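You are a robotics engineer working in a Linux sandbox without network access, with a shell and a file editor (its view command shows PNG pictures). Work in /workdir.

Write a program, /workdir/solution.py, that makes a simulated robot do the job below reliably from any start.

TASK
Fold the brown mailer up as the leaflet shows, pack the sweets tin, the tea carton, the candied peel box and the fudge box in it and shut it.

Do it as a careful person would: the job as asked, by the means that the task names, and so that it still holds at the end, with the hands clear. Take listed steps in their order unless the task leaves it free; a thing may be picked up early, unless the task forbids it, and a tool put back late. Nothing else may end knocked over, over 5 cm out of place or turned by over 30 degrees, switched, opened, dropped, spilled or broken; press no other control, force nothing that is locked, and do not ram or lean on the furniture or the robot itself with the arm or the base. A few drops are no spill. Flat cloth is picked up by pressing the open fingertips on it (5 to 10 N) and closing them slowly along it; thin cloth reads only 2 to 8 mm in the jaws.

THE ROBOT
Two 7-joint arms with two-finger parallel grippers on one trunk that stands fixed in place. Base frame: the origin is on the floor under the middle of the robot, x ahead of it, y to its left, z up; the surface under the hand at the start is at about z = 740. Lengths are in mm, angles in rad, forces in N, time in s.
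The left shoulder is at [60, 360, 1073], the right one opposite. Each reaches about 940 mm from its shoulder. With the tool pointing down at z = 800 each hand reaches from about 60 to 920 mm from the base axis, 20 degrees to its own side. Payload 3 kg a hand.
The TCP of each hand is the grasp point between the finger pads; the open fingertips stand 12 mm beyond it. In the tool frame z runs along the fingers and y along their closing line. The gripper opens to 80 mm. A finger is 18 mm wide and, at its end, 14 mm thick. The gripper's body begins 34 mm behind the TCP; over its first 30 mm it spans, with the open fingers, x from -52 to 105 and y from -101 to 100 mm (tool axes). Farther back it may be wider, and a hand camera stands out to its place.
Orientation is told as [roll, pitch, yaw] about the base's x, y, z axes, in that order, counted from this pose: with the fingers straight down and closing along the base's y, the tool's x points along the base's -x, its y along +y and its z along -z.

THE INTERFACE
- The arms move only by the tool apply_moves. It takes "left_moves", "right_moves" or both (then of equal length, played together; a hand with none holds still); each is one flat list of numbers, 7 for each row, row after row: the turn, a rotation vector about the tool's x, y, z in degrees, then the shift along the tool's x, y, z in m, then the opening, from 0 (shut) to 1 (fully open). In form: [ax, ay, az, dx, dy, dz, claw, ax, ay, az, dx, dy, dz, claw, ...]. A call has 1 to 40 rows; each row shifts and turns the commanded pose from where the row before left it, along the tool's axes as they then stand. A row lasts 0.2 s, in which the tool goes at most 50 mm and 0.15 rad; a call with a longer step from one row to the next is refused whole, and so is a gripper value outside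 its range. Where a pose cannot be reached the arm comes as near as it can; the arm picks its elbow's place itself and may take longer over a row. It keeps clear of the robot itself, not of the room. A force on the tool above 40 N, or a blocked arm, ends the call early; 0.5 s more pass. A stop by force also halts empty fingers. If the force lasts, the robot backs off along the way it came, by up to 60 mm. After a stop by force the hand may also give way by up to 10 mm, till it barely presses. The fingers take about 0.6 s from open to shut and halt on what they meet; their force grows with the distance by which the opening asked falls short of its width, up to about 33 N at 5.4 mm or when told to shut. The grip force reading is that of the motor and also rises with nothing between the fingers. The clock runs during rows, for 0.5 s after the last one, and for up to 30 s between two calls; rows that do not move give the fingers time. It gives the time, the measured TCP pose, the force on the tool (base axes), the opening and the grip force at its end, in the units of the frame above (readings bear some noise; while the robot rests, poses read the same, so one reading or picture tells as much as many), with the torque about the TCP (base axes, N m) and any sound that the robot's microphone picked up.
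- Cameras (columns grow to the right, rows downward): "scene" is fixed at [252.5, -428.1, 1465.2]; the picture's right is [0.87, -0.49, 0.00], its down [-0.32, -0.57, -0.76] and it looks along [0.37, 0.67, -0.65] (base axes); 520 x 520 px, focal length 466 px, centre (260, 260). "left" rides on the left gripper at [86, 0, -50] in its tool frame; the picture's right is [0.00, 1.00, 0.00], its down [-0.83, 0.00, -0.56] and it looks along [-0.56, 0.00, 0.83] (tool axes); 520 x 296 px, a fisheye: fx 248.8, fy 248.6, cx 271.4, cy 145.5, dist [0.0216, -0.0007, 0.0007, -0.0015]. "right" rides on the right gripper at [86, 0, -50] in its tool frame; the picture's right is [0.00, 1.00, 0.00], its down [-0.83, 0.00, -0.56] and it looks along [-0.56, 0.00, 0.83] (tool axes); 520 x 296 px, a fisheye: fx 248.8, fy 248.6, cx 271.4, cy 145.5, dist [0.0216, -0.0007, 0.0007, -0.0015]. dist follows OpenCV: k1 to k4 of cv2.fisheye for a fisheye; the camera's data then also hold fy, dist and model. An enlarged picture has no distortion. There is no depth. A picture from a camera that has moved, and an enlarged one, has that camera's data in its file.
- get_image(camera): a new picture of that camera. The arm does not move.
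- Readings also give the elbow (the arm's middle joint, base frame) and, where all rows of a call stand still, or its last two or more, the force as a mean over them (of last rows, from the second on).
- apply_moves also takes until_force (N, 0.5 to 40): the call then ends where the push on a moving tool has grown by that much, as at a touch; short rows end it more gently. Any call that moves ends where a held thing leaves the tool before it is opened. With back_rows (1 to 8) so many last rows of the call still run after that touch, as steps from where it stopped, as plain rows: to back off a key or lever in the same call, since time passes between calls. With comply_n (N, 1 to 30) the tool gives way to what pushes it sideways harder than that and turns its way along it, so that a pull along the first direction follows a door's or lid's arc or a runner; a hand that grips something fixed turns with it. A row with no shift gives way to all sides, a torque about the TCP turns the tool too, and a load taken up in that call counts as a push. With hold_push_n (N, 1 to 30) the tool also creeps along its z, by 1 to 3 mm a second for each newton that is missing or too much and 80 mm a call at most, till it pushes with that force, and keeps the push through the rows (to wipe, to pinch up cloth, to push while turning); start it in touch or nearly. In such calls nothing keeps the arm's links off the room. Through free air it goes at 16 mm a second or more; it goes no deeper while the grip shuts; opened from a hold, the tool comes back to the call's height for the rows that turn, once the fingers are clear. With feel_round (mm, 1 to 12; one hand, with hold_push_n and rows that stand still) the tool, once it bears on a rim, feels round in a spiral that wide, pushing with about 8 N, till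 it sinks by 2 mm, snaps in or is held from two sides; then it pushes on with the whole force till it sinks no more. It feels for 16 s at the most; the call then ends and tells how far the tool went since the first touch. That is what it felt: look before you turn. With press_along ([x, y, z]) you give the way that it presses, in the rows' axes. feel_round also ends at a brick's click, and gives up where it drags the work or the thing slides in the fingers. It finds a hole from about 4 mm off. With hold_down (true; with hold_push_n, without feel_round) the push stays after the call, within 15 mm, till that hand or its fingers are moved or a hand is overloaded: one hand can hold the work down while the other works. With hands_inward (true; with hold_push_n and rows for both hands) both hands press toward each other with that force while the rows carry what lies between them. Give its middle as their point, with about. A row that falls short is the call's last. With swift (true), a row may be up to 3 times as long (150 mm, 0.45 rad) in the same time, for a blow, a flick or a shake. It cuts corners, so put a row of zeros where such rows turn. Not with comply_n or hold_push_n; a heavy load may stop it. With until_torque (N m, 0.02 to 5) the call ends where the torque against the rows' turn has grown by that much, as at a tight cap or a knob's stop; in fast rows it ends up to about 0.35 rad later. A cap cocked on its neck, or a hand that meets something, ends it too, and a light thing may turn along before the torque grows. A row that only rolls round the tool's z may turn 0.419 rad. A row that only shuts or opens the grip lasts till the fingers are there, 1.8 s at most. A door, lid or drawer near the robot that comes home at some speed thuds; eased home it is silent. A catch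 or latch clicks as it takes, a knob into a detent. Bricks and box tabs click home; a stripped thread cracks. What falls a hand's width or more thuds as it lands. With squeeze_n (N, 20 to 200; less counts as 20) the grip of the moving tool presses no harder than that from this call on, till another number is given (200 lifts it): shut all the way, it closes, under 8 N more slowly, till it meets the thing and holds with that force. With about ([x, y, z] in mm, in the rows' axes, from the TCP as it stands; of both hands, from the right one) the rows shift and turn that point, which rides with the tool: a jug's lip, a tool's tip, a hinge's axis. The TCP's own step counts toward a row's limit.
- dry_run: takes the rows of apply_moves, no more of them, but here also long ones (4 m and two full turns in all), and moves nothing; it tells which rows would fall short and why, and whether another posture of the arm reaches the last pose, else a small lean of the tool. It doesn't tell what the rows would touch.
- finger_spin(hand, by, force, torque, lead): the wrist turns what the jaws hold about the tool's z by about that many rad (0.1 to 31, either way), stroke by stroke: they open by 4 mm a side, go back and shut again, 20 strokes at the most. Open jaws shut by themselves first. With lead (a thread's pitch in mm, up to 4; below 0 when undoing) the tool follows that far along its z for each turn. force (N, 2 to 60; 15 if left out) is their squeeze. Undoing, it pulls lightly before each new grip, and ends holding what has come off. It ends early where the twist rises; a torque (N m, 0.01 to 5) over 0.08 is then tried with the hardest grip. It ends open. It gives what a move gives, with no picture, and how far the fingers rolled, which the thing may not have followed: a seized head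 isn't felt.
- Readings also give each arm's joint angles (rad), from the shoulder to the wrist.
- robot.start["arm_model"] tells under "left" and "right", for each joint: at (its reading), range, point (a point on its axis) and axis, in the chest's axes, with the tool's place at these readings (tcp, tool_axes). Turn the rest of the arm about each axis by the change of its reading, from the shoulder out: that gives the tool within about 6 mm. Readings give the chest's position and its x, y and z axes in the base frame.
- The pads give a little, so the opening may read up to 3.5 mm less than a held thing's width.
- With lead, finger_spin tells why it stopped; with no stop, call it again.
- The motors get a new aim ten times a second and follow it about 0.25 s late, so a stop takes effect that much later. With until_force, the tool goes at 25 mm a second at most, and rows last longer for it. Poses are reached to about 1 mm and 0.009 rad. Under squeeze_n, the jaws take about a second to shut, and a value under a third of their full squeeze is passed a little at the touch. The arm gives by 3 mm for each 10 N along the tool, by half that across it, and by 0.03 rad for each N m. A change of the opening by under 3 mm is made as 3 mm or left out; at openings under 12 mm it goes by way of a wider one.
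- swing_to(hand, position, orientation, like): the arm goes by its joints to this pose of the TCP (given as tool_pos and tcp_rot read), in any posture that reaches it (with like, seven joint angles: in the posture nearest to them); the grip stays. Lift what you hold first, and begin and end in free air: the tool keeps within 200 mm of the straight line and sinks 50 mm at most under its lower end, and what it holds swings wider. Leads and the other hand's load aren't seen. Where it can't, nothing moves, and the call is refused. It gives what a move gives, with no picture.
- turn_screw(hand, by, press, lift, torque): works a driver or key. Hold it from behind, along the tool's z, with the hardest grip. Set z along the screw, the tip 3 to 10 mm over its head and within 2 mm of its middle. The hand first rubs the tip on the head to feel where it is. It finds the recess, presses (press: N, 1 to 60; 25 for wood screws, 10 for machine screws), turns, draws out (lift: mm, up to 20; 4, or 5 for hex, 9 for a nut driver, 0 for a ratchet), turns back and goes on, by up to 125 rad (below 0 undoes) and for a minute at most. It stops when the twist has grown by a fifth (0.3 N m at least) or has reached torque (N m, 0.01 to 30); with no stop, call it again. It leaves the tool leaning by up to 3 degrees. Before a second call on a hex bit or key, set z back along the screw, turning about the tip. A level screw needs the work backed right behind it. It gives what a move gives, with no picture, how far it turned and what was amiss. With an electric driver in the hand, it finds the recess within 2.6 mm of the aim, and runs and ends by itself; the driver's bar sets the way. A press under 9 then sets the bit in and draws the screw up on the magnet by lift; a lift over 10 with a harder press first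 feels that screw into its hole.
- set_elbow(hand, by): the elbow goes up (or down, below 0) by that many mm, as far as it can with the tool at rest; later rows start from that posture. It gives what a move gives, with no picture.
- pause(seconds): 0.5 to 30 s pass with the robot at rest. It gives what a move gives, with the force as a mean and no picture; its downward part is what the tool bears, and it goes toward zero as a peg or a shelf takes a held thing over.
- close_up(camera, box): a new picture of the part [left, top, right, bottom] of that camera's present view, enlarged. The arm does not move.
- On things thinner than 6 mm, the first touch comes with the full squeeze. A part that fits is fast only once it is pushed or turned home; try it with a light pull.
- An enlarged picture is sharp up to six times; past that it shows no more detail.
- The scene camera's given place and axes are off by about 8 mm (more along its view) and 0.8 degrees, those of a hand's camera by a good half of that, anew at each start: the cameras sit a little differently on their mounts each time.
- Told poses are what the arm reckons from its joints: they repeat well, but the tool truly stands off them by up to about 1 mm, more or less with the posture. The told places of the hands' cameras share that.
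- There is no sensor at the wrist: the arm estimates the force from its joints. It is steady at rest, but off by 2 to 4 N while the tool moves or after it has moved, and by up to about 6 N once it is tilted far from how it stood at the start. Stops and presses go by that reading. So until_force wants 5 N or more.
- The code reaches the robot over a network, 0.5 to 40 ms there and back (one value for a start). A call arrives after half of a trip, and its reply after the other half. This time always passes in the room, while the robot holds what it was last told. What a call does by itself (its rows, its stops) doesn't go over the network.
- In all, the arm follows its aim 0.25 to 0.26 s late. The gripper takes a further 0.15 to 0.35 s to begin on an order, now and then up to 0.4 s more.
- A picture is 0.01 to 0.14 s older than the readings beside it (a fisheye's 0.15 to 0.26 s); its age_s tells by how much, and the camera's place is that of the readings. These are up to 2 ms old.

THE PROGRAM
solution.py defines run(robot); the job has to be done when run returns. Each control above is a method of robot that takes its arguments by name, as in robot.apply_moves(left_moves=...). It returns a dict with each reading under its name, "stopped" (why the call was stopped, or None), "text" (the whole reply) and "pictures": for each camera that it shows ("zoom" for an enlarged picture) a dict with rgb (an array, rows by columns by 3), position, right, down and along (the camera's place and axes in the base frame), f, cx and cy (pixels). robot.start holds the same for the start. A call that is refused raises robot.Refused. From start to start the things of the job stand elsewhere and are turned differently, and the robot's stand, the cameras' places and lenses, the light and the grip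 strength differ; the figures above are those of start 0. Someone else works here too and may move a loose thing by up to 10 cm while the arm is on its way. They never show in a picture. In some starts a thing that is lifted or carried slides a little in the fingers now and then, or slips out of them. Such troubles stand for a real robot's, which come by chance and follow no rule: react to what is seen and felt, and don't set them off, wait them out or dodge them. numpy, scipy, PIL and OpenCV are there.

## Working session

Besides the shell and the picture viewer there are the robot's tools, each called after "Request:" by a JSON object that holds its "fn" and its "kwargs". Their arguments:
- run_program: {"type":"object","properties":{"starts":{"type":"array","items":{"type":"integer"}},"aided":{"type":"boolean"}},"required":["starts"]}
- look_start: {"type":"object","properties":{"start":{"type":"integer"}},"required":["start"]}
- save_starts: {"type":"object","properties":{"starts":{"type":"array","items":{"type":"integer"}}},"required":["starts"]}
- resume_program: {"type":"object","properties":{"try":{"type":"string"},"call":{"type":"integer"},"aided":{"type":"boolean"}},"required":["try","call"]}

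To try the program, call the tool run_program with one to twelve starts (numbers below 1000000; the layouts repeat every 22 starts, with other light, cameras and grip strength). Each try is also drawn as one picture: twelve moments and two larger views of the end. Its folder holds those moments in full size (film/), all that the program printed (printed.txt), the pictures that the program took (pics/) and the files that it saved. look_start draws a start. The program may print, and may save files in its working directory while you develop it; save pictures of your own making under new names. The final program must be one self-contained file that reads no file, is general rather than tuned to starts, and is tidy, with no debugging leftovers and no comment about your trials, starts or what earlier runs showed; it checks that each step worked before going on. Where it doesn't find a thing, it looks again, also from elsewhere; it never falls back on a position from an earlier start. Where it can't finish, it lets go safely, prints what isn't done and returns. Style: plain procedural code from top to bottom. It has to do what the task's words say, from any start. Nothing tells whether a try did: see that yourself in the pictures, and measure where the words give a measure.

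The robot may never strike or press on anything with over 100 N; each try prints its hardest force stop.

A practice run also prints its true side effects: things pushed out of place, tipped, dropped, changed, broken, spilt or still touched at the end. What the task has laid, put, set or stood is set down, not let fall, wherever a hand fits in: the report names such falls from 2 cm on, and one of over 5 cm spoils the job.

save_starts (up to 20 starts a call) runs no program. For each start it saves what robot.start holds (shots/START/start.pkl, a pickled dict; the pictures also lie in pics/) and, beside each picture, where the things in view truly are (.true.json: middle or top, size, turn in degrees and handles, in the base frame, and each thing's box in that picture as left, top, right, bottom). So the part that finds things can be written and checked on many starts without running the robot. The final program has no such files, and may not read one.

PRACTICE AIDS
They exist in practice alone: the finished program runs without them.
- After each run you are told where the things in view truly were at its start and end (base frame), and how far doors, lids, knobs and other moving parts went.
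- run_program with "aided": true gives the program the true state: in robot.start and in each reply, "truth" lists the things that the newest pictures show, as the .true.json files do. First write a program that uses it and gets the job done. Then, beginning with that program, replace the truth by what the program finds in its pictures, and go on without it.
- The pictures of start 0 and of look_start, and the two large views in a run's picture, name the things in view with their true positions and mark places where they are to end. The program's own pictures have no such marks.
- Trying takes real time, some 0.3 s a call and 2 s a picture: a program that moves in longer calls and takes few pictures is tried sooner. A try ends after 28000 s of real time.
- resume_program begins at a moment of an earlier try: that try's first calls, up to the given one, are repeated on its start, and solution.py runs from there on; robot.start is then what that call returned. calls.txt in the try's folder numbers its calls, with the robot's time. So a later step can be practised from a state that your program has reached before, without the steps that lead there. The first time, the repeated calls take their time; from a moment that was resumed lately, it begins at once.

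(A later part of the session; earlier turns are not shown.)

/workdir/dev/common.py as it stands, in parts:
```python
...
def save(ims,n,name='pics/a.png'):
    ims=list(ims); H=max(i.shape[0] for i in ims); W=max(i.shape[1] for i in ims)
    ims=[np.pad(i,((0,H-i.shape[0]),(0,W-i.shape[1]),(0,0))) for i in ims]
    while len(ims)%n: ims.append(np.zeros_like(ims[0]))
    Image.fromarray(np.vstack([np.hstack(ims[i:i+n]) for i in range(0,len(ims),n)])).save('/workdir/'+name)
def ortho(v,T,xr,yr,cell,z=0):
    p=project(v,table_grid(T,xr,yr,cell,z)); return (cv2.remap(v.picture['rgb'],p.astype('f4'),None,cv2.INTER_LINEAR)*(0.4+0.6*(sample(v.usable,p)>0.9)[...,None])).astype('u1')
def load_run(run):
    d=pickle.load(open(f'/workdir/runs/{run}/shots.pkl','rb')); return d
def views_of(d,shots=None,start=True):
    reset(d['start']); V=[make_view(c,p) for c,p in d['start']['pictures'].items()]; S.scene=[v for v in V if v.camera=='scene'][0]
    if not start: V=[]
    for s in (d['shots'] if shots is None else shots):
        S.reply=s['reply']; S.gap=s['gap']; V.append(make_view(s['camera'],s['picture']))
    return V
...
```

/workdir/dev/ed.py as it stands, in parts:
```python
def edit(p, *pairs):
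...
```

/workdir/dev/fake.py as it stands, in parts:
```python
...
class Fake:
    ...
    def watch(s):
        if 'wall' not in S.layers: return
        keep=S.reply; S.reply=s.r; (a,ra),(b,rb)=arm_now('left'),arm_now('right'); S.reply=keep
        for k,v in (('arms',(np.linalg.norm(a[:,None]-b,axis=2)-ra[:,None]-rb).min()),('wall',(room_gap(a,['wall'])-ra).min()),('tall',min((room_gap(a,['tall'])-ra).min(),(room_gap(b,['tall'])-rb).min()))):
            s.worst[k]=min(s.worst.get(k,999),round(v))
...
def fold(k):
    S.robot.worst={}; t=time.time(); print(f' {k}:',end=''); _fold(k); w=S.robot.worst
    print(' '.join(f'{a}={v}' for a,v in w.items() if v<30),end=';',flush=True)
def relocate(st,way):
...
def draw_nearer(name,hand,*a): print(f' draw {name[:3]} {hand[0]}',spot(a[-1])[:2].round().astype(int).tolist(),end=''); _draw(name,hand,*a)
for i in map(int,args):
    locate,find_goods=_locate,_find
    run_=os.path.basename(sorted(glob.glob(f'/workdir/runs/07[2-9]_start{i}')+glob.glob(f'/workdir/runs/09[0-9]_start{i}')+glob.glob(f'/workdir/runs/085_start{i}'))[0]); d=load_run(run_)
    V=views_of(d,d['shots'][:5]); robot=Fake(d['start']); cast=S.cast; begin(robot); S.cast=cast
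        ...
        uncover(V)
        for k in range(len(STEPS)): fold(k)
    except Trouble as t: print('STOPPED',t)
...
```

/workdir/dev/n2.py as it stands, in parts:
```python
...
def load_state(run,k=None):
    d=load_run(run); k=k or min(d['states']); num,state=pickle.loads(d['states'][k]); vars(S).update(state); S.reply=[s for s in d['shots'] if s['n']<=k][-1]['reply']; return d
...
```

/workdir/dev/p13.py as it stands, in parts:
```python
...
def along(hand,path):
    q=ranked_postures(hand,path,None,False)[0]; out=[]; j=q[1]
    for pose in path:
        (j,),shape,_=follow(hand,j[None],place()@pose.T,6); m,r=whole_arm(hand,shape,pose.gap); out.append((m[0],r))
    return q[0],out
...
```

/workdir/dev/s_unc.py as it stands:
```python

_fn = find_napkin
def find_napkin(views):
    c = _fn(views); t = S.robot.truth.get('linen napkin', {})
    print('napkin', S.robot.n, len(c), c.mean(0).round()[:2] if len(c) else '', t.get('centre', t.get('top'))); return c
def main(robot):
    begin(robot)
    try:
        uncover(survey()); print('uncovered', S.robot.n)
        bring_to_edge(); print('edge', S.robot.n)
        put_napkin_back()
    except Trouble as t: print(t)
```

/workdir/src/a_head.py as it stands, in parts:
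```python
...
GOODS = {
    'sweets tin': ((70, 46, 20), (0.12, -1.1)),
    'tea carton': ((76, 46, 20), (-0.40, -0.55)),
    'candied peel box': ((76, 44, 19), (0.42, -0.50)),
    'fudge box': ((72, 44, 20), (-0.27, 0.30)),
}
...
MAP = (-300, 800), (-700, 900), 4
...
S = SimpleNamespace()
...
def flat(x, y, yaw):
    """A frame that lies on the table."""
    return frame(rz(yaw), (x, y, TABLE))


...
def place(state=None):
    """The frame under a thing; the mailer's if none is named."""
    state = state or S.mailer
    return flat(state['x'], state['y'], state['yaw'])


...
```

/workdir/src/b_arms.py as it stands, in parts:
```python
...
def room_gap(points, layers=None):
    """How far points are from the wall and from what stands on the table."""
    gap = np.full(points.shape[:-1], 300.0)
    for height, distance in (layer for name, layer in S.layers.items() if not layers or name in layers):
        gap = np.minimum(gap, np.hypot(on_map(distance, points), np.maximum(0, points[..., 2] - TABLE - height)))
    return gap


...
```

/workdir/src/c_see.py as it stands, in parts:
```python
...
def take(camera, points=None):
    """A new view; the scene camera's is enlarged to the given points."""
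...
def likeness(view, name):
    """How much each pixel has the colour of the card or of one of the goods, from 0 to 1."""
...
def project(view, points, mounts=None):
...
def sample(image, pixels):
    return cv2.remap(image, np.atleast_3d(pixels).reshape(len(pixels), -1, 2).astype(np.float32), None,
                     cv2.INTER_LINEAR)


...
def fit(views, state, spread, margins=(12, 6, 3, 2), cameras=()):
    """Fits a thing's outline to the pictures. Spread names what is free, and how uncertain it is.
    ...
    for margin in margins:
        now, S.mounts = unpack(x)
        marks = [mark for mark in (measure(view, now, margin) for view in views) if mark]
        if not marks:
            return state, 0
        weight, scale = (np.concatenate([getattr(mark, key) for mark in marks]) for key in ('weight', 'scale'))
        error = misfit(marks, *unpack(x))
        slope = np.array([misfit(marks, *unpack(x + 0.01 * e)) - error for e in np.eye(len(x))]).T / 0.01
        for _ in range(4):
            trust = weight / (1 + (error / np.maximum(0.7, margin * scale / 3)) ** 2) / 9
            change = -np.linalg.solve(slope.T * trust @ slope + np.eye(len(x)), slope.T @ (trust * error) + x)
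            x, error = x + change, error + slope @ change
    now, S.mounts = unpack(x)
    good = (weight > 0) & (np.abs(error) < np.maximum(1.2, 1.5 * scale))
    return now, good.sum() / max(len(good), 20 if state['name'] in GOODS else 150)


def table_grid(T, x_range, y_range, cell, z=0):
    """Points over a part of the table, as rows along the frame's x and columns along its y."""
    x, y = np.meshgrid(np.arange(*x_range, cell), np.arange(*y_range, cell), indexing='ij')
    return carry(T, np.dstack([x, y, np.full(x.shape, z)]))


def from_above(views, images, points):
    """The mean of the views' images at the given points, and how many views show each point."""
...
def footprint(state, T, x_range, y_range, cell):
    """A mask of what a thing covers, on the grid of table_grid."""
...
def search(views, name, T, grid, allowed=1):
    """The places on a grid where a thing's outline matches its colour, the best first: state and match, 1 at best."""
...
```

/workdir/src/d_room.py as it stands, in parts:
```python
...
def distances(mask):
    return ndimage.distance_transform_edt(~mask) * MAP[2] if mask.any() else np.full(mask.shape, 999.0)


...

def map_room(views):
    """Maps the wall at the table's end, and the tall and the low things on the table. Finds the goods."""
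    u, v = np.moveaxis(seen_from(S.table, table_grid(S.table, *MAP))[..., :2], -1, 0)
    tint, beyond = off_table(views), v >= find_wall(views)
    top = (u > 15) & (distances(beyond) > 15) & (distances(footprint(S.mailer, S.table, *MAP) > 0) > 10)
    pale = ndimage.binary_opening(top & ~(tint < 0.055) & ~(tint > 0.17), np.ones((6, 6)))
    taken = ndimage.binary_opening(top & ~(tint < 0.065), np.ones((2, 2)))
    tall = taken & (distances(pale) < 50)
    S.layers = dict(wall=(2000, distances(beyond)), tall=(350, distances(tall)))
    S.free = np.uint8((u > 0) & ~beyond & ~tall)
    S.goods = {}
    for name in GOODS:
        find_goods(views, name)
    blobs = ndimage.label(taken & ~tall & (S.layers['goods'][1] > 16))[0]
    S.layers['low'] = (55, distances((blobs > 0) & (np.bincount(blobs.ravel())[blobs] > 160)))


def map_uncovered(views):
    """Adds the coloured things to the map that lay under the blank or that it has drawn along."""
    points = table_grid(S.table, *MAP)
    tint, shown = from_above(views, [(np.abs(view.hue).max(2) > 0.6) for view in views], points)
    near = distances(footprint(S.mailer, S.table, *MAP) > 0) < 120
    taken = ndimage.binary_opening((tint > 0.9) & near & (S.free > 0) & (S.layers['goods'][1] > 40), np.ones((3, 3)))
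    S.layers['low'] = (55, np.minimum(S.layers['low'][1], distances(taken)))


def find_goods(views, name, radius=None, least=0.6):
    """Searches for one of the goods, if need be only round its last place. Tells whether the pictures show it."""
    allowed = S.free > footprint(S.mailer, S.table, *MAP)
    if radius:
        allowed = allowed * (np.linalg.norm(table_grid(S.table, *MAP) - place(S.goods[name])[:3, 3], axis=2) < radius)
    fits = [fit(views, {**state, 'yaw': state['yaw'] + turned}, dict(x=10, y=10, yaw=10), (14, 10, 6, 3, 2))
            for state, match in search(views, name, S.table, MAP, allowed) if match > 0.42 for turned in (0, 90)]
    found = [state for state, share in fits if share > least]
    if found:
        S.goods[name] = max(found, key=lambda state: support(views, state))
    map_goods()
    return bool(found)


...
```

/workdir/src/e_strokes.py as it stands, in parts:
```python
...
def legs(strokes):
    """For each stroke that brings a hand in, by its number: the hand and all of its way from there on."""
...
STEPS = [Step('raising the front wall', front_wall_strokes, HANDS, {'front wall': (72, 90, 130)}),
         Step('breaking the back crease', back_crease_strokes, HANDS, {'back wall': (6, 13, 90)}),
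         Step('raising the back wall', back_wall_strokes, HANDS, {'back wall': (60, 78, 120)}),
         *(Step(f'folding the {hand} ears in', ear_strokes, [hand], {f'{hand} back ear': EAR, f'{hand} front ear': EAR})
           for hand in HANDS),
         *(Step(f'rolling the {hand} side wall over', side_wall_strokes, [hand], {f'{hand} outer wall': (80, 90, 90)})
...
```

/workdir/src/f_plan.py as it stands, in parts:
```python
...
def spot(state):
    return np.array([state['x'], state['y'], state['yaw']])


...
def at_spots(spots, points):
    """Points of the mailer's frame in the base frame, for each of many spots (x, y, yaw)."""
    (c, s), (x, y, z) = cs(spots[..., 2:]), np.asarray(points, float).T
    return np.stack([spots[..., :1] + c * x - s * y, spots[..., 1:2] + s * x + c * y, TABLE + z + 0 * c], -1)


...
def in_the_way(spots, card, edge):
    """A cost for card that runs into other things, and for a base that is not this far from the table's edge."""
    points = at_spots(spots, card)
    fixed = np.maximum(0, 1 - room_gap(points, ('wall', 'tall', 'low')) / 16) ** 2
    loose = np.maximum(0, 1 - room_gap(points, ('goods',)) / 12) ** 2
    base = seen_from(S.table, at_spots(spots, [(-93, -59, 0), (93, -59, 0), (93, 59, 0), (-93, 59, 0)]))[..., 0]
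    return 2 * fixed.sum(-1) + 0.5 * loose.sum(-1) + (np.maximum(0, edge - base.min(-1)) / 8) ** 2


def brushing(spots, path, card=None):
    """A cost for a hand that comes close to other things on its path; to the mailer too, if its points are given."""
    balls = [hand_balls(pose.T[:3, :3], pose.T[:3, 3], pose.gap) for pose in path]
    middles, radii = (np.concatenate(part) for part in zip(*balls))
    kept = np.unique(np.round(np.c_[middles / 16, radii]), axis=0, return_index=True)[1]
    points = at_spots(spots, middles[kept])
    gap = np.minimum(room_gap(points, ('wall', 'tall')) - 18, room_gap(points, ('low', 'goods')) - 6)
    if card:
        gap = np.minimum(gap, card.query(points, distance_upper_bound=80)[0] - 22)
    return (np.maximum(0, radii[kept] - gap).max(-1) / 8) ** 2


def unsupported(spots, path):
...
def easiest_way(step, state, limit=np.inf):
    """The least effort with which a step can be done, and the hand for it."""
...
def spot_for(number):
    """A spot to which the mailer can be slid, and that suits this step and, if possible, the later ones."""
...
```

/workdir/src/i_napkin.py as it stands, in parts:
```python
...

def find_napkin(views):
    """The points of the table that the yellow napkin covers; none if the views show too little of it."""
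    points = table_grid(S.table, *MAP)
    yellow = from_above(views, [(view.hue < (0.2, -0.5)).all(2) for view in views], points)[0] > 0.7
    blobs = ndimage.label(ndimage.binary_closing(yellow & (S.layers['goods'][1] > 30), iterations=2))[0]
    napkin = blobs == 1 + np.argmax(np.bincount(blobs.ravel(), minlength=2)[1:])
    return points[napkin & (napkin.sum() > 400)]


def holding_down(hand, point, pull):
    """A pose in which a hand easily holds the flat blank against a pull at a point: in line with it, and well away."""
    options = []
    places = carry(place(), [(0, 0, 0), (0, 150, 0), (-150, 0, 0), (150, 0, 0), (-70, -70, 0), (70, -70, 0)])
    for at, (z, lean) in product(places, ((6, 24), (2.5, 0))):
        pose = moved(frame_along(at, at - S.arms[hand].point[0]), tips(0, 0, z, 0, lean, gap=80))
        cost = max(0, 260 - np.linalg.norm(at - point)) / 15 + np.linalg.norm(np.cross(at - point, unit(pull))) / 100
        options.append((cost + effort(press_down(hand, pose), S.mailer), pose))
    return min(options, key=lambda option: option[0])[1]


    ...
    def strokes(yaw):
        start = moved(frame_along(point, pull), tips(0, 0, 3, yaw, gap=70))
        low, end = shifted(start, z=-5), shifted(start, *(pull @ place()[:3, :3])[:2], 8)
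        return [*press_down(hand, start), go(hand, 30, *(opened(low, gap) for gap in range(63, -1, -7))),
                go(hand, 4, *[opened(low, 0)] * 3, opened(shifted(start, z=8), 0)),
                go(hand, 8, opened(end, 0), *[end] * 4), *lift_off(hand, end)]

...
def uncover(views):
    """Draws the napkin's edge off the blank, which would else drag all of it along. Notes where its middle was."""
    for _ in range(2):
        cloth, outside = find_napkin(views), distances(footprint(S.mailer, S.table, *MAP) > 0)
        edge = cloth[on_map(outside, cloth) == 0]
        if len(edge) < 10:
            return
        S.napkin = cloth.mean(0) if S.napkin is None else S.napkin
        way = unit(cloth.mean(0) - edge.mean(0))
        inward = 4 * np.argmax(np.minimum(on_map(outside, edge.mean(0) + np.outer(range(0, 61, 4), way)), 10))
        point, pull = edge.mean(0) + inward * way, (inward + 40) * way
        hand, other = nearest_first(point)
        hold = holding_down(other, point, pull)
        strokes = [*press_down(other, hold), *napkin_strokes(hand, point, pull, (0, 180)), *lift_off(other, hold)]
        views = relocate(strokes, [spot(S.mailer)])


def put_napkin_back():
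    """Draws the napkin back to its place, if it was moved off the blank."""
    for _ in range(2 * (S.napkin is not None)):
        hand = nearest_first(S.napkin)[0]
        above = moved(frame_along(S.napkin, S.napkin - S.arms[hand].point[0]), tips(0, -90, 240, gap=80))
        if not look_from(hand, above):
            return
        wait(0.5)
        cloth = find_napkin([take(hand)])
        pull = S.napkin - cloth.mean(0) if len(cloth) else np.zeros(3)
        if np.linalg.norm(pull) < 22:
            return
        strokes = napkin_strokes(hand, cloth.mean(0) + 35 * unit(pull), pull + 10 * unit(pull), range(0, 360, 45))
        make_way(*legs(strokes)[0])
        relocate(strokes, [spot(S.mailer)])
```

View /workdir/pics/a.png

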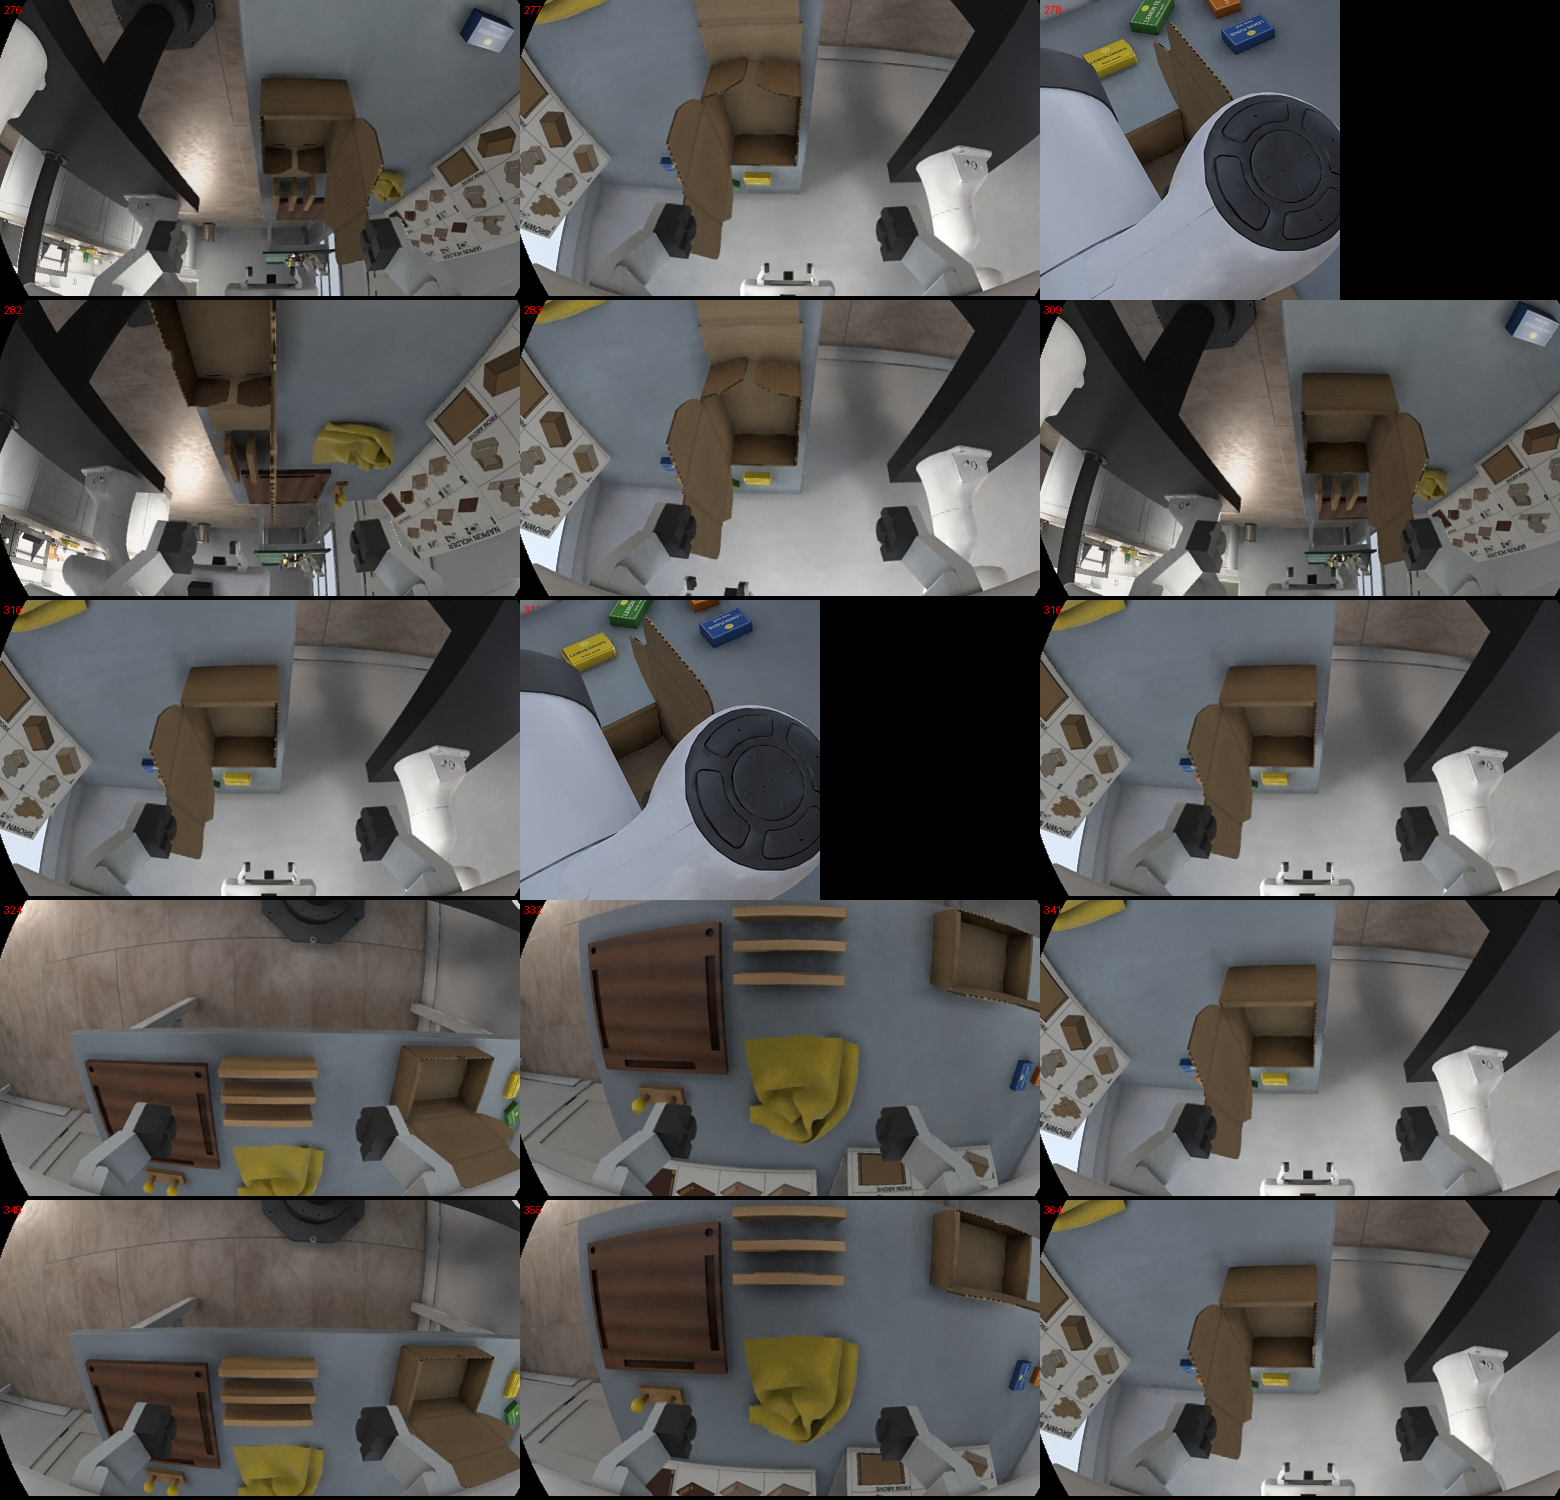

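```bash
cd /workdir && python3 - <<'E'
import sys,re; sys.path.insert(0,'dev')
from ed import edit
s=open('src/i_napkin.py').read()
a=s.index('def find_napkin'); b=s.index('def holding_down')
s=s[:a]+s[b:]
s=s.replace("cloth, outside = find_napkin(views), distances(footprint(S.mailer, S.table, *MAP) > 0)","cloth = table_grid(S.table, *MAP)[find_napkin(views)]\n        outside = distances(footprint(S.mailer, S.table, *MAP) > 0)")
s=s.replace("cloth = find_napkin([take(hand)])","cloth = table_grid(S.table, *MAP)[find_napkin([take(hand)])]")
open('src/i_napkin.py','w').write(s)
edit('src/d_room.py',("def map_room(views):\n    \"\"\"Maps the wall at the table's end, and the tall and the low things on the table. Finds the goods.\"\"\"",
'''def find_napkin(views):
    """The cells of the map that the yellow napkin covers; none if the views show too little of it."""
    masks = [(view.hue < (0.2, -0.5)).all(2) for view in views]
    yellow = from_above(views, masks, table_grid(S.table, *MAP))[0] > 0.7
    blobs = ndimage.label(ndimage.binary_closing(yellow & (S.layers['goods'][1] > 30), iterations=2))[0]
    napkin = blobs == 1 + np.argmax(np.bincount(blobs.ravel(), minlength=2)[1:])
    return napkin & (napkin.sum() > 400)


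def map_room(views):
    """Maps the wall at the table's end, the tall and the low things on the table, and the cloth. Finds the goods."""'''),
("""    S.layers['low'] = (55, distances((blobs > 0) & (np.bincount(blobs.ravel())[blobs] > 160)))
""","""    low, cloth = (blobs > 0) & (np.bincount(blobs.ravel())[blobs] > 160), distances(find_napkin(views)) < 28
    S.layers.update(low=(55, distances(low & ~cloth)), cloth=(55, distances(low & cloth)))
"""),
("Adds the coloured things to the map that lay under the blank or that it has drawn along.","Adds the cloth to the map that lay under the blank or that it has drawn along."),
("S.layers['low'] = (55, np.minimum(S.layers['low'][1], distances(taken)))","S.layers['cloth'] = (55, np.minimum(S.layers['cloth'][1], distances(taken)))"))
edit('src/f_plan.py',("room_gap(points, ('wall', 'tall', 'low')) / 16","room_gap(points, ('wall', 'tall', 'low', 'cloth')) / 16"),
("""    kept = np.unique(np.round(np.c_[middles / 16, radii]), axis=0, return_index=True)[1]
    points = at_spots(spots, middles[kept])
    gap = np.minimum(room_gap(points, ('wall', 'tall')) - 18, room_gap(points, ('low', 'goods')) - 6)
    if card:
        gap = np.minimum(gap, card.query(points, distance_upper_bound=80)[0] - 22)
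    return (np.maximum(0, radii[kept] - gap).max(-1) / 8) ** 2
""","""    kept = np.unique(np.round(np.c_[middles / 16, radii]), axis=0, return_index=True)[1]
    points, radii = at_spots(spots, middles[kept]), radii[kept]
    gap = np.minimum(room_gap(points, ('wall', 'tall')) - 18, room_gap(points, ('cloth', 'goods')) - 6)
    if card:
        gap = np.minimum(gap, card.query(points, distance_upper_bound=80)[0] - 22)
    toppling = np.maximum(0, radii + 10 - room_gap(points, ('low',))).max(-1)
    return (np.maximum(0, radii - gap).max(-1) / 8) ** 2 + (toppling / 3) ** 2
"""))
edit('dev/fake.py',("('tall',min(","('low',min((room_gap(a,['low'])-ra).min(),(room_gap(b,['low'])-rb).min())+20),('tall',min("),
("run_=os.path.basename(sorted(glob.glob(f'/workdir/runs/07[2-9]_start{i}')+","run_=os.path.basename(sorted(glob.glob(f'/workdir/runs/114_start{i}')+glob.glob(f'/workdir/runs/116_start{i}')+glob.glob(f'/workdir/runs/07[2-9]_start{i}')+"),
("f'{a}={v}' for a,v in w.items() if v<30","f'{a}={v-20*(a==\"low\")}' for a,v in w.items() if v<(32 if a=='low' else 10)"))
E
sed -i 's/_fn(views); t/table_grid(S.table, *MAP)[_fn(views)]; t/; s/; return c$/; return _fn(views)/' dev/s_unc.py
./mk.sh tail0 s_sur; export OMP_NUM_THREADS=1; (python3 dev/fake.py 21 2 13 16 > /tmp/f1.txt 2>&1 &) ; python3 dev/fake.py 0 7 12 19 > /tmp/f2.txt 2>&1; sleep 20; cat /tmp/f1.txt /tmp/f2.txt
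```

```text
START 21 0:[432, 130, -66][396, 143, -78]low=7; 1:; 2:[436, 143, -118]; 3:; 4:; 5:; 6:; 7: put tea l put swe l put fud l put can l; 8:; 9:[496, 83, -86]; 10:; 11:; calls 352 clock 648 cpu 40
START 2 0:[510, 140, -90]arms=-3 low=10; 1:; 2:low=-4; 3:[530, 140, -106]low=3; 4:; 5:; 6:; 7: put swe l put tea l put fud l put can l; 8:; 9:; 10:; 11:; calls 326 clock 604 cpu 32
START 13[442, 171, -153] 0:[382, 163, -131][312, 188, -90]; 1:arms=8; 2:[372, 148, -106]; 3:[512, 148, -98]; 4:; 5:; 6:; 7: put can l put fud l put swe l draw tea l [554, 459] put tea l; 8:[492, 108, -82]; 9:; 10:; 11:; calls 389 clock 710 cpu 49
START 16[590, -348, -165][590, -348, -165] 0:[523, -268, -134]; 1:[523, -308, -62]; 2:[543, -268, -118]; 3:low=0; 4:[583, -268, -102]low=8; 5:; 6:; 7: put can r draw tea r [749, -20] put tea r draw fud r [743, -429] put fud r draw swe r [681, -37] put swe ltall=5; 8:[583, -288, -86]; 9:[503, -328, -78]tall=9; 10:[603, -228, -110]; 11:; calls 456 clock 837 cpu 73
START 0 0:[407, 96, -90]; 1:; 2:; 3:[507, 116, -114]low=-1; 4:; 5:; 6:; 7: put fud l put tea l put can l put swe l; 8:; 9:; 10:; 11:; calls 324 clock 599 cpu 36
START 7 0:[587, 89, -29][510, 128, -90]arms=-4 low=10; 1:; 2:low=-3; 3:[530, 88, -106]low=6; 4:; 5:; 6:; 7: put swe l put fud l put can l draw tea l [757, 396] put tea lwall=8; 8:; 9:; 10:; 11:; calls 350 clock 653 cpu 38
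START 12 0:[486, -298, -134]; 1:[546, -298, -62]; 2:[526, -258, -126]; 3:low=3; 4:[586, -338, -78]; 5:[586, -238, -62]; 6:; 7: draw can r [702, -470] put can r draw swe r [781, -224] put swe r draw tea l [726, -34] put tea r draw fud r [707, -11] put fud ltall=5; 8:[566, -278, -78]; 9:[506, -318, -94]; 10:[506, -278, -126]; 11:; calls 445 clock 812 cpu 126
START 19[513, 139, -127][513, 139, -127] 0:[453, 129, -103]While raising the front wall: the right hand has no clear way to its next place.
low=5; 1:; 2:; 3:[553, 169, -111]low=1; 4:; 5:; 6:; 7: put swe l put can l put tea l put fud l; 8:wall=8; 9:; 10:; 11:; calls 346 clock 633 cpu 40
```

Request:
{"fn": "run_program", "kwargs": {"starts": [20,46]}}

```text
start 20: the program ran to its end; ended at 12 s after 11 calls; force stops 0; side effects: none; picture: runs/116_start20/film.png
truly, at the start (base frame, mm): brown mailer middle [541.0, 125.0, 741.0], turned -95.0 degrees; sweets tin middle [545.0, 439.0, 750.0], turned 40.0 degrees; brown mailer inside top [545.0, 125.0, 743.0], turned -95.0 degrees; tea carton middle [693.0, 305.0, 750.0], turned -16.0 degrees; candied peel box middle [640.0, 445.0, 749.0], turned 109.0 degrees; fudge box middle [785.0, 461.0, 750.0], turned 84.0 degrees; brown mailer right outer wall middle [531.0, 0.0, 741.0], turned to -0.0 degrees (shut 90.0, open 0.0); brown mailer right wall top middle [528.0, -34.0, 741.0], turned to 0.0 degrees (shut 90.0, open 0.0); brown mailer right front ear middle [443.0, 16.0, 741.0], turned to -0.0 degrees (shut 90.0, open 0.0); brown mailer right inner wall middle [526.0, -69.0, 741.0], turned to 0.0 degrees (shut 90.0, open 0.0); brown mailer right back ear middle [621.0, 2.0, 741.0], turned to 0.0 degrees (shut 90.0, open 0.0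); brown mailer front wall middle [451.0, 132.0, 741.0], turned to 0.0 degrees (shut 90.0, open 0.0); brown mailer back wall middle [632.0, 118.0, 741.0], turned to -0.0 degrees (shut 90.0, open 0.0); brown mailer left inner wall middle [557.0, 318.0, 741.0], turned to 0.0 degrees (shut 90.0, open 0.0); brown mailer left front ear middle [462.0, 248.0, 741.0], turned to -0.0 degrees (shut 90.0, open 0.0); brown mailer left wall top middle [554.0, 284.0, 741.0], turned to 0.0 degrees (shut 90.0, open 0.0)
truly, at the end (base frame, mm): brown mailer middle [541.0, 125.0, 741.0], turned -95.0 degrees; sweets tin middle [545.0, 439.0, 750.0], turned 40.0 degrees; brown mailer inside top [545.0, 125.0, 743.0], turned -95.0 degrees; tea carton middle [693.0, 305.0, 750.0], turned -16.0 degrees; candied peel box middle [640.0, 445.0, 749.0], turned 109.0 degrees; fudge box middle [785.0, 461.0, 750.0], turned 84.0 degrees; brown mailer left inner wall middle [557.0, 318.0, 741.0], turned to 0.0 degrees (shut 90.0, open 0.0); brown mailer left wall top middle [554.0, 284.0, 741.0], turned to 0.0 degrees (shut 90.0, open 0.0); brown mailer right inner wall middle [526.0, -69.0, 741.0], turned to 0.0 degrees (shut 90.0, open 0.0); brown mailer left outer wall middle [551.0, 250.0, 741.0], turned to -0.0 degrees (shut 90.0, open 0.0); brown mailer right wall top middle [528.0, -34.0, 741.0], turned to 0.0 degrees (shut 90.0, open 0.0); brown mailer right outer wall middle [531.0, 0.0, 741.0], turned to -0.0 degrees (shut 90.0, open 0.0); brown mailer right back ear middle [621.0, 2.0, 741.0], turned to 0.0 degrees (shut 90.0, open 0.0); brown mailer left front ear middle [462.0, 248.0, 741.0], turned to -0.0 degrees (shut 90.0, open 0.0); brown mailer left back ear middle [640.0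, 234.0, 741.0], turned to 0.0 degrees (shut 90.0, open 0.0); holder side middle [567.0, -235.0, 766.0], turned -90.0 degrees
truly, parts that move: brown mailer right outer wall turns from 90 (shut) to 0 (open) degrees: -0 at the start, -0 to -0 on the way, -0 at the end; brown mailer right wall top turns from 90 (shut) to 0 (open) degrees: 0 at the start, 0 to 0 on the way, 0 at the end; brown mailer right front ear turns from 90 (shut) to 0 (open) degrees: -0 at the start, -0 to -0 on the way, -0 at the end; brown mailer right inner wall turns from 90 (shut) to 0 (open) degrees: 0 at the start, 0 to 0 on the way, 0 at the end; brown mailer right back ear turns from 90 (shut) to 0 (open) degrees: 0 at the start, 0 to 0 on the way, 0 at the end; brown mailer front wall turns from 90 (shut) to 0 (open) degrees: 0 at the start, 0 to 0 on the way, 0 at the end; brown mailer back wall turns from 90 (shut) to 0 (open) degrees: -0 at the start, -0 to -0 on the way, -0 at the end; brown mailer left inner wall turns from 90 (shut) to 0 (open) degrees: 0 at the start, 0 to 0 on the way, 0 at the end
[11] survey (540.9,124.9,-94.5)   {'swe': (545, 440, 39), 'tea': (694, 305, 164), 'can': (640, 445, 109), 'fud': (784, 461, 83)}
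real 18 cpu 4 clock 11.7

start 46: the program ran to its end; ended at 12 s after 11 calls; force stops 0; side effects: none; picture: runs/116_start46/film.png
truly, at the start (base frame, mm): brown mailer middle [563.0, 153.0, 741.0], turned -95.0 degrees; sweets tin middle [544.0, 437.0, 750.0], turned -1.0 degrees; brown mailer inside top [567.0, 153.0, 743.0], turned -95.0 degrees; tea carton middle [644.0, 496.0, 750.0], turned 43.0 degrees; candied peel box middle [753.0, 469.0, 749.0], turned 83.0 degrees; fudge box middle [745.0, 365.0, 750.0], turned 179.0 degrees; brown mailer right front ear middle [464.0, 46.0, 741.0], turned to -0.0 degrees (shut 90.0, open 0.0); brown mailer front wall middle [474.0, 161.0, 741.0], turned to 0.0 degrees (shut 90.0, open 0.0); brown mailer right outer wall middle [552.0, 29.0, 741.0], turned to -0.0 degrees (shut 90.0, open 0.0); brown mailer right wall top middle [549.0, -6.0, 741.0], turned to 0.0 degrees (shut 90.0, open 0.0); brown mailer right inner wall middle [546.0, -40.0, 741.0], turned to 0.0 degrees (shut 90.0, open 0.0); holder side middle [475.0, -185.0, 766.0], turned -90.0 degrees; holder side middle [521.0, -185.0, 766.0], turned -90.0 degrees; brown mailer right back ear middle [642.0, 30.0, 741.0], turned to 0.0 degrees (shut 90.0, open 0.0); holder side middle [567.0, -185.0, 766.0], turned -90.0 degrees; brown mailer left front ear middle [485.0, 277.0, 741.0], turned to -0.0 degrees (shut 90.0, open 0.0)
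truly, at the end (base frame, mm): brown mailer middle [563.0, 153.0, 741.0], turned -95.0 degrees; sweets tin middle [544.0, 437.0, 750.0], turned -1.0 degrees; brown mailer inside top [567.0, 153.0, 743.0], turned -95.0 degrees; tea carton middle [644.0, 496.0, 750.0], turned 43.0 degrees; candied peel box middle [753.0, 469.0, 749.0], turned 83.0 degrees; fudge box middle [745.0, 365.0, 750.0], turned 179.0 degrees; brown mailer left inner wall middle [581.0, 347.0, 741.0], turned to 0.0 degrees (shut 90.0, open 0.0); brown mailer left wall top middle [578.0, 313.0, 741.0], turned to 0.0 degrees (shut 90.0, open 0.0); brown mailer right inner wall middle [546.0, -40.0, 741.0], turned to 0.0 degrees (shut 90.0, open 0.0); brown mailer left outer wall middle [575.0, 278.0, 741.0], turned to -0.0 degrees (shut 90.0, open 0.0); brown mailer right wall top middle [549.0, -6.0, 741.0], turned to 0.0 degrees (shut 90.0, open 0.0); brown mailer right back ear middle [642.0, 30.0, 741.0], turned to 0.0 degrees (shut 90.0, open 0.0); brown mailer right outer wall middle [552.0, 29.0, 741.0], turned to -0.0 degrees (shut 90.0, open 0.0); holder side middle [567.0, -185.0, 766.0], turned -90.0 degrees; brown mailer left front ear middle [485.0, 277.0, 741.0], turned to -0.0 degrees (shut 90.0, open 0.0); brown mailer left back ear middle [663.0, 261.0, 741.0], turned to 0.0 degrees (shut 90.0, open 0.0)
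truly, parts that move: brown mailer right front ear turns from 90 (shut) to 0 (open) degrees: -0 at the start, -0 to -0 on the way, -0 at the end; brown mailer front wall turns from 90 (shut) to 0 (open) degrees: 0 at the start, 0 to 0 on the way, 0 at the end; brown mailer right outer wall turns from 90 (shut) to 0 (open) degrees: -0 at the start, -0 to -0 on the way, -0 at the end; brown mailer right wall top turns from 90 (shut) to 0 (open) degrees: 0 at the start, 0 to 0 on the way, 0 at the end; brown mailer right inner wall turns from 90 (shut) to 0 (open) degrees: 0 at the start, 0 to 0 on the way, 0 at the end; brown mailer right back ear turns from 90 (shut) to 0 (open) degrees: 0 at the start, 0 to 0 on the way, 0 at the end; brown mailer left front ear turns from 90 (shut) to 0 (open) degrees: -0 at the start, -0 to -0 on the way, -0 at the end; brown mailer left outer wall turns from 90 (shut) to 0 (open) degrees: -0 at the start, -0 to -0 on the way, -0 at the end
[11] survey (562.9,154.6,-95.2)   {'swe': (544, 438, 0), 'tea': (644, 496, 42), 'can': (754, 469, 82)}
real 17 cpu 3 clock 12.0
```

```bash
cd /workdir && cat > dev/n3.py <<'E'
exec(open('/workdir/dev/n2.py').read().split("if __name__")[0])
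d=load_run('116_start46'); V=views_of(d,d['shots'][:5]); d=load_state('116_start46')
name='fudge box'; T=dict(name=name,x=745,y=365,yaw=179)
print(search(V,name,S.table,MAP,S.free>footprint(S.mailer,S.table,*MAP)))
print(fit(V,T,dict(x=10,y=10,yaw=10),(14,10,6,3,2)))
ims=[]
for v in V:
    g=table_grid(flat(745,365,0),(-70,70),(-70,70),0.8,18); p=project(v,g)
    l=sample(likeness(v,name),p); h=sample(v.hue,p)[70:105,70:105].reshape(-1,2); print(v.camera,np.median(h,0),np.median(sample(v.light,p)[70:105,70:105]),S.cast[v.camera], fit([v],T,dict(x=10,y=10,yaw=10),(14,10,6,3,2))[1])
    ims.append(np.vstack([ortho(v,flat(745,365,0),(-70,70),(-70,70),0.8,18),np.dstack([l*255]*3).astype('u1')]))
save(ims,8)
E
python3 dev/n3.py
```

```text
[({'name': 'fudge box', 'x': np.float64(717.5), 'y': np.float64(364.0), 'yaw': np.float64(68.0)}, np.float32(0.5100259)), ({'name': 'fudge box', 'x': np.float64(565.5), 'y': np.float64(-540.0), 'yaw': np.float64(136.0)}, np.float32(0.36574224)), ({'name': 'fudge box', 'x': np.float64(769.5), 'y': np.float64(364.0), 'yaw': np.float64(112.0)}, np.float32(0.35334003))]
({'name': 'fudge box', 'x': np.float64(744.0035532849674), 'y': np.float64(365.22056369698726), 'yaw': np.float64(179.05771055603117)}, np.float64(0.6802325581395349))
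scene [-0.36  0.36] 4.3737297 [-0.01  0.04] 1.0
right [-0.29  0.3 ] 4.660394 [ 0.01 -0.02] 0.76
left [-0.05  0.08] 5.2512093 [ 0.02 -0.03] 0.5454545454545454
left [-0.23  0.27] 4.5814824 [ 0.02 -0.03] 0
right [-0.03  0.03] 4.953605 [ 0.01 -0.02] 0.4
left [-0.27  0.32] 4.4858875 [ 0.02 -0.03] 1.0
right [-0.24  0.26] 4.7532067 [ 0.01 -0.02] 0.25
scene [-0.05  0.05] 5.1406045 [-0.01  0.04] 0
```

View /workdir/pics/a.png

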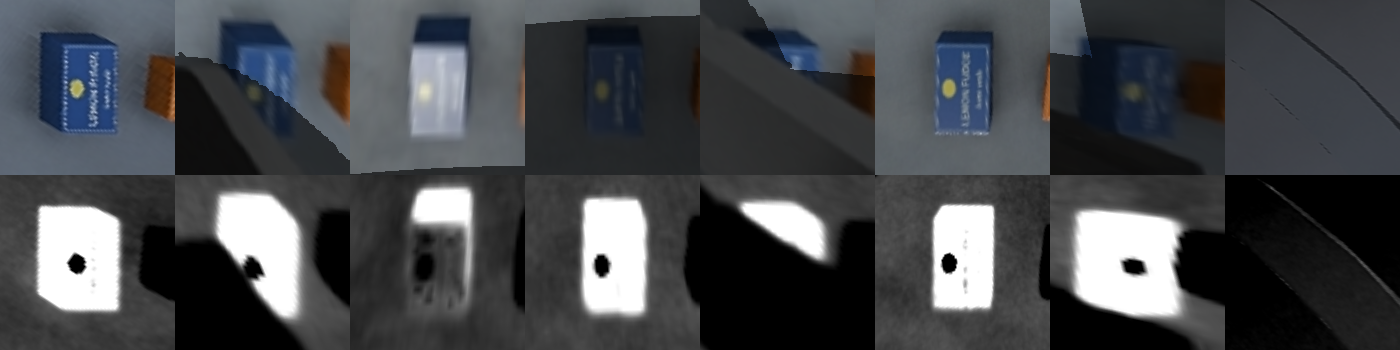

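```bash
cd /workdir && python3 - <<'E'
import sys,re; sys.path.insert(0,'dev')
from ed import edit
edit('src/d_room.py',("""def find_goods(views, name, radius=None, least=0.6):
    \"\"\"Searches for one of the goods, if need be only round its last place. Tells whether the pictures show it.\"\"\"
""","""def sightings(views, name, allowed, least):
    \"\"\"The allowed places at which the views bear out at least this share of the outline of one of the goods.\"\"\"
    fits = [fit(views, {**state, 'yaw': state['yaw'] + turned}, dict(x=10, y=10, yaw=10), (14, 10, 6, 3, 2))
            for state, match in search(views, name, S.table, MAP, allowed) if match > 0.42 for turned in (0, 90)]
    return [state for state, share in fits if share > least]


def find_goods(views, name, radius=None, least=0.6):
    \"\"\"Searches for one of the goods, if need be only round its last place. Tells whether the pictures show it.

    Glare on it in one view can spoil the search in all of them together, so that each is then tried alone.
    \"\"\"
"""),("""    fits = [fit(views, {**state, 'yaw': state['yaw'] + turned}, dict(x=10, y=10, yaw=10), (14, 10, 6, 3, 2))
            for state, match in search(views, name, S.table, MAP, allowed) if match > 0.42 for turned in (0, 90)]
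    found = [state for state, share in fits if share > least]
    if found:
""","""    found = sightings(views, name, allowed, least)
    if not found and not radius:
        found = [state for view in views for state in sightings([view], name, allowed, 0.85)]
    if found:
"""))
E
cat > dev/n4.py <<'E'
exec(open('/workdir/dev/n2.py').read().split("if __name__")[0])
for r in sys.argv[1:]:
    d=load_run(r); V=views_of(d,d['shots'][:5]); d=load_state(r)
    out=[]
    allowed=S.free>footprint(S.mailer,S.table,*MAP)
    T={t['name']:t for t in d['start'].get('truth',[])}
    for name in GOODS:
        ref=T[name]['centre'][:2] if name in T else spot(S.goods[name])[:2] if name in S.goods else (745,365)
        good=0
        for i,v in enumerate(V):
            f=sightings([v],name,allowed,0.85); e=[np.linalg.norm(spot(s)[:2]-ref) for s in f]
            good+=any(x<12 for x in e)
            out+=[f'BAD {name[:3]} v{i} {spot(s).round()} e{x:.0f}' for s,x in zip(f,e) if x>=12]
        out.append(f'{name[:3]}:{good}')
    print(r,*out,flush=True)
E
export OMP_NUM_THREADS=1; (python3 dev/n4.py 116_start46 116_start20 114_start21 111_start51 111_start56 110_start39 110_start40  > /tmp/f1.txt 2>&1 &) ; python3 dev/n4.py 110_start50 109_start32 109_start33 109_start36 109_start37 111_start57 111_start60 110_start41 > /tmp/f2.txt 2>&1; cat /tmp/f1.txt /tmp/f2.txt
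```

```text
116_start46 swe:3 tea:4 can:3 fud:1
116_start20 swe:2 tea:4 can:4 fud:0
114_start21 swe:3 tea:5 can:3 fud:1
111_start51 swe:3 tea:1 can:3 fud:2
111_start56 swe:3 tea:2 can:2 fud:0
110_start39 swe:2 tea:4 can:3 fud:1
110_start40 swe:3 tea:5 can:5 fud:3
110_start50 swe:4 tea:4 can:5 fud:2
109_start32 swe:2 tea:3 can:4 fud:0
109_start33 swe:2 tea:3 can:2 fud:4
109_start36 swe:2 tea:2 can:5 fud:1
109_start37 swe:4 tea:3 can:5 fud:2
111_start57 swe:4 tea:3 can:3 fud:4
111_start60 swe:2 tea:2 can:4 fud:3
110_start41 swe:3 tea:3 can:3 fud:0
```

```bash
cd /workdir && cat > dev/n5.py <<'E'
import sys
src=open('/workdir/dev/fake.py').read()
src=src.replace("for i in map(int,args):","""_mr=make_room
def make_room(number):
    def rep(tag):
        c,h=easiest_way(STEPS[number],S.mailer); print(f' <{tag} {c:.1f} {h[0]}',[f'{hh[0]}{float(brushing(spot(S.mailer),p)):.1f}' for hh,p in legs(STEPS[number].strokes(h,S.mailer)).values()],'>',end='')
        return c
    if rep('a')>2.5: print(' best',spot_for(number),end='')
    _mr(number); rep('b'); print()
for i in map(int,args):""").replace("range(len(STEPS))","range(4)")
exec(src)
E
python3 dev/n5.py 2 0
```

```text
START 2 0:[510, 140, -90]arms=-3 low=10; 1: <a 0.0 l ['l0.0', 'r0.0'] > <b 0.0 l ['l0.0', 'r0.0'] >
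; 2: <a 2.4 l ['r2.1', 'l0.0'] > <b 2.4 l ['r2.1', 'l0.0'] >
low=-4; 3: <a 3.0 l ['r2.1', 'l0.0', 'l0.0'] > best (array([ 530.,  140., -106.]), np.float64(0.37061607416764614))[530, 140, -106] <b 0.0 l ['r0.0', 'l0.0', 'l0.0'] >
low=3; calls 113 clock 220 cpu 19
START 0 0:[407, 96, -90]; 1: <a 0.0 l ['l0.0', 'r0.0'] > <b 0.0 l ['l0.0', 'r0.0'] >
; 2: <a 0.8 r ['l0.0', 'r0.0'] > <b 0.8 r ['l0.0', 'r0.0'] >
; 3: <a inf l ['r3.0', 'l0.0', 'l0.0'] > best (array([ 507.18,  115.56, -113.5 ]), np.float64(1.2439119314465634))[507, 116, -114] <b 0.5 l ['r0.5', 'l0.0', 'l0.0'] >
low=-1; calls 114 clock 221 cpu 24
```

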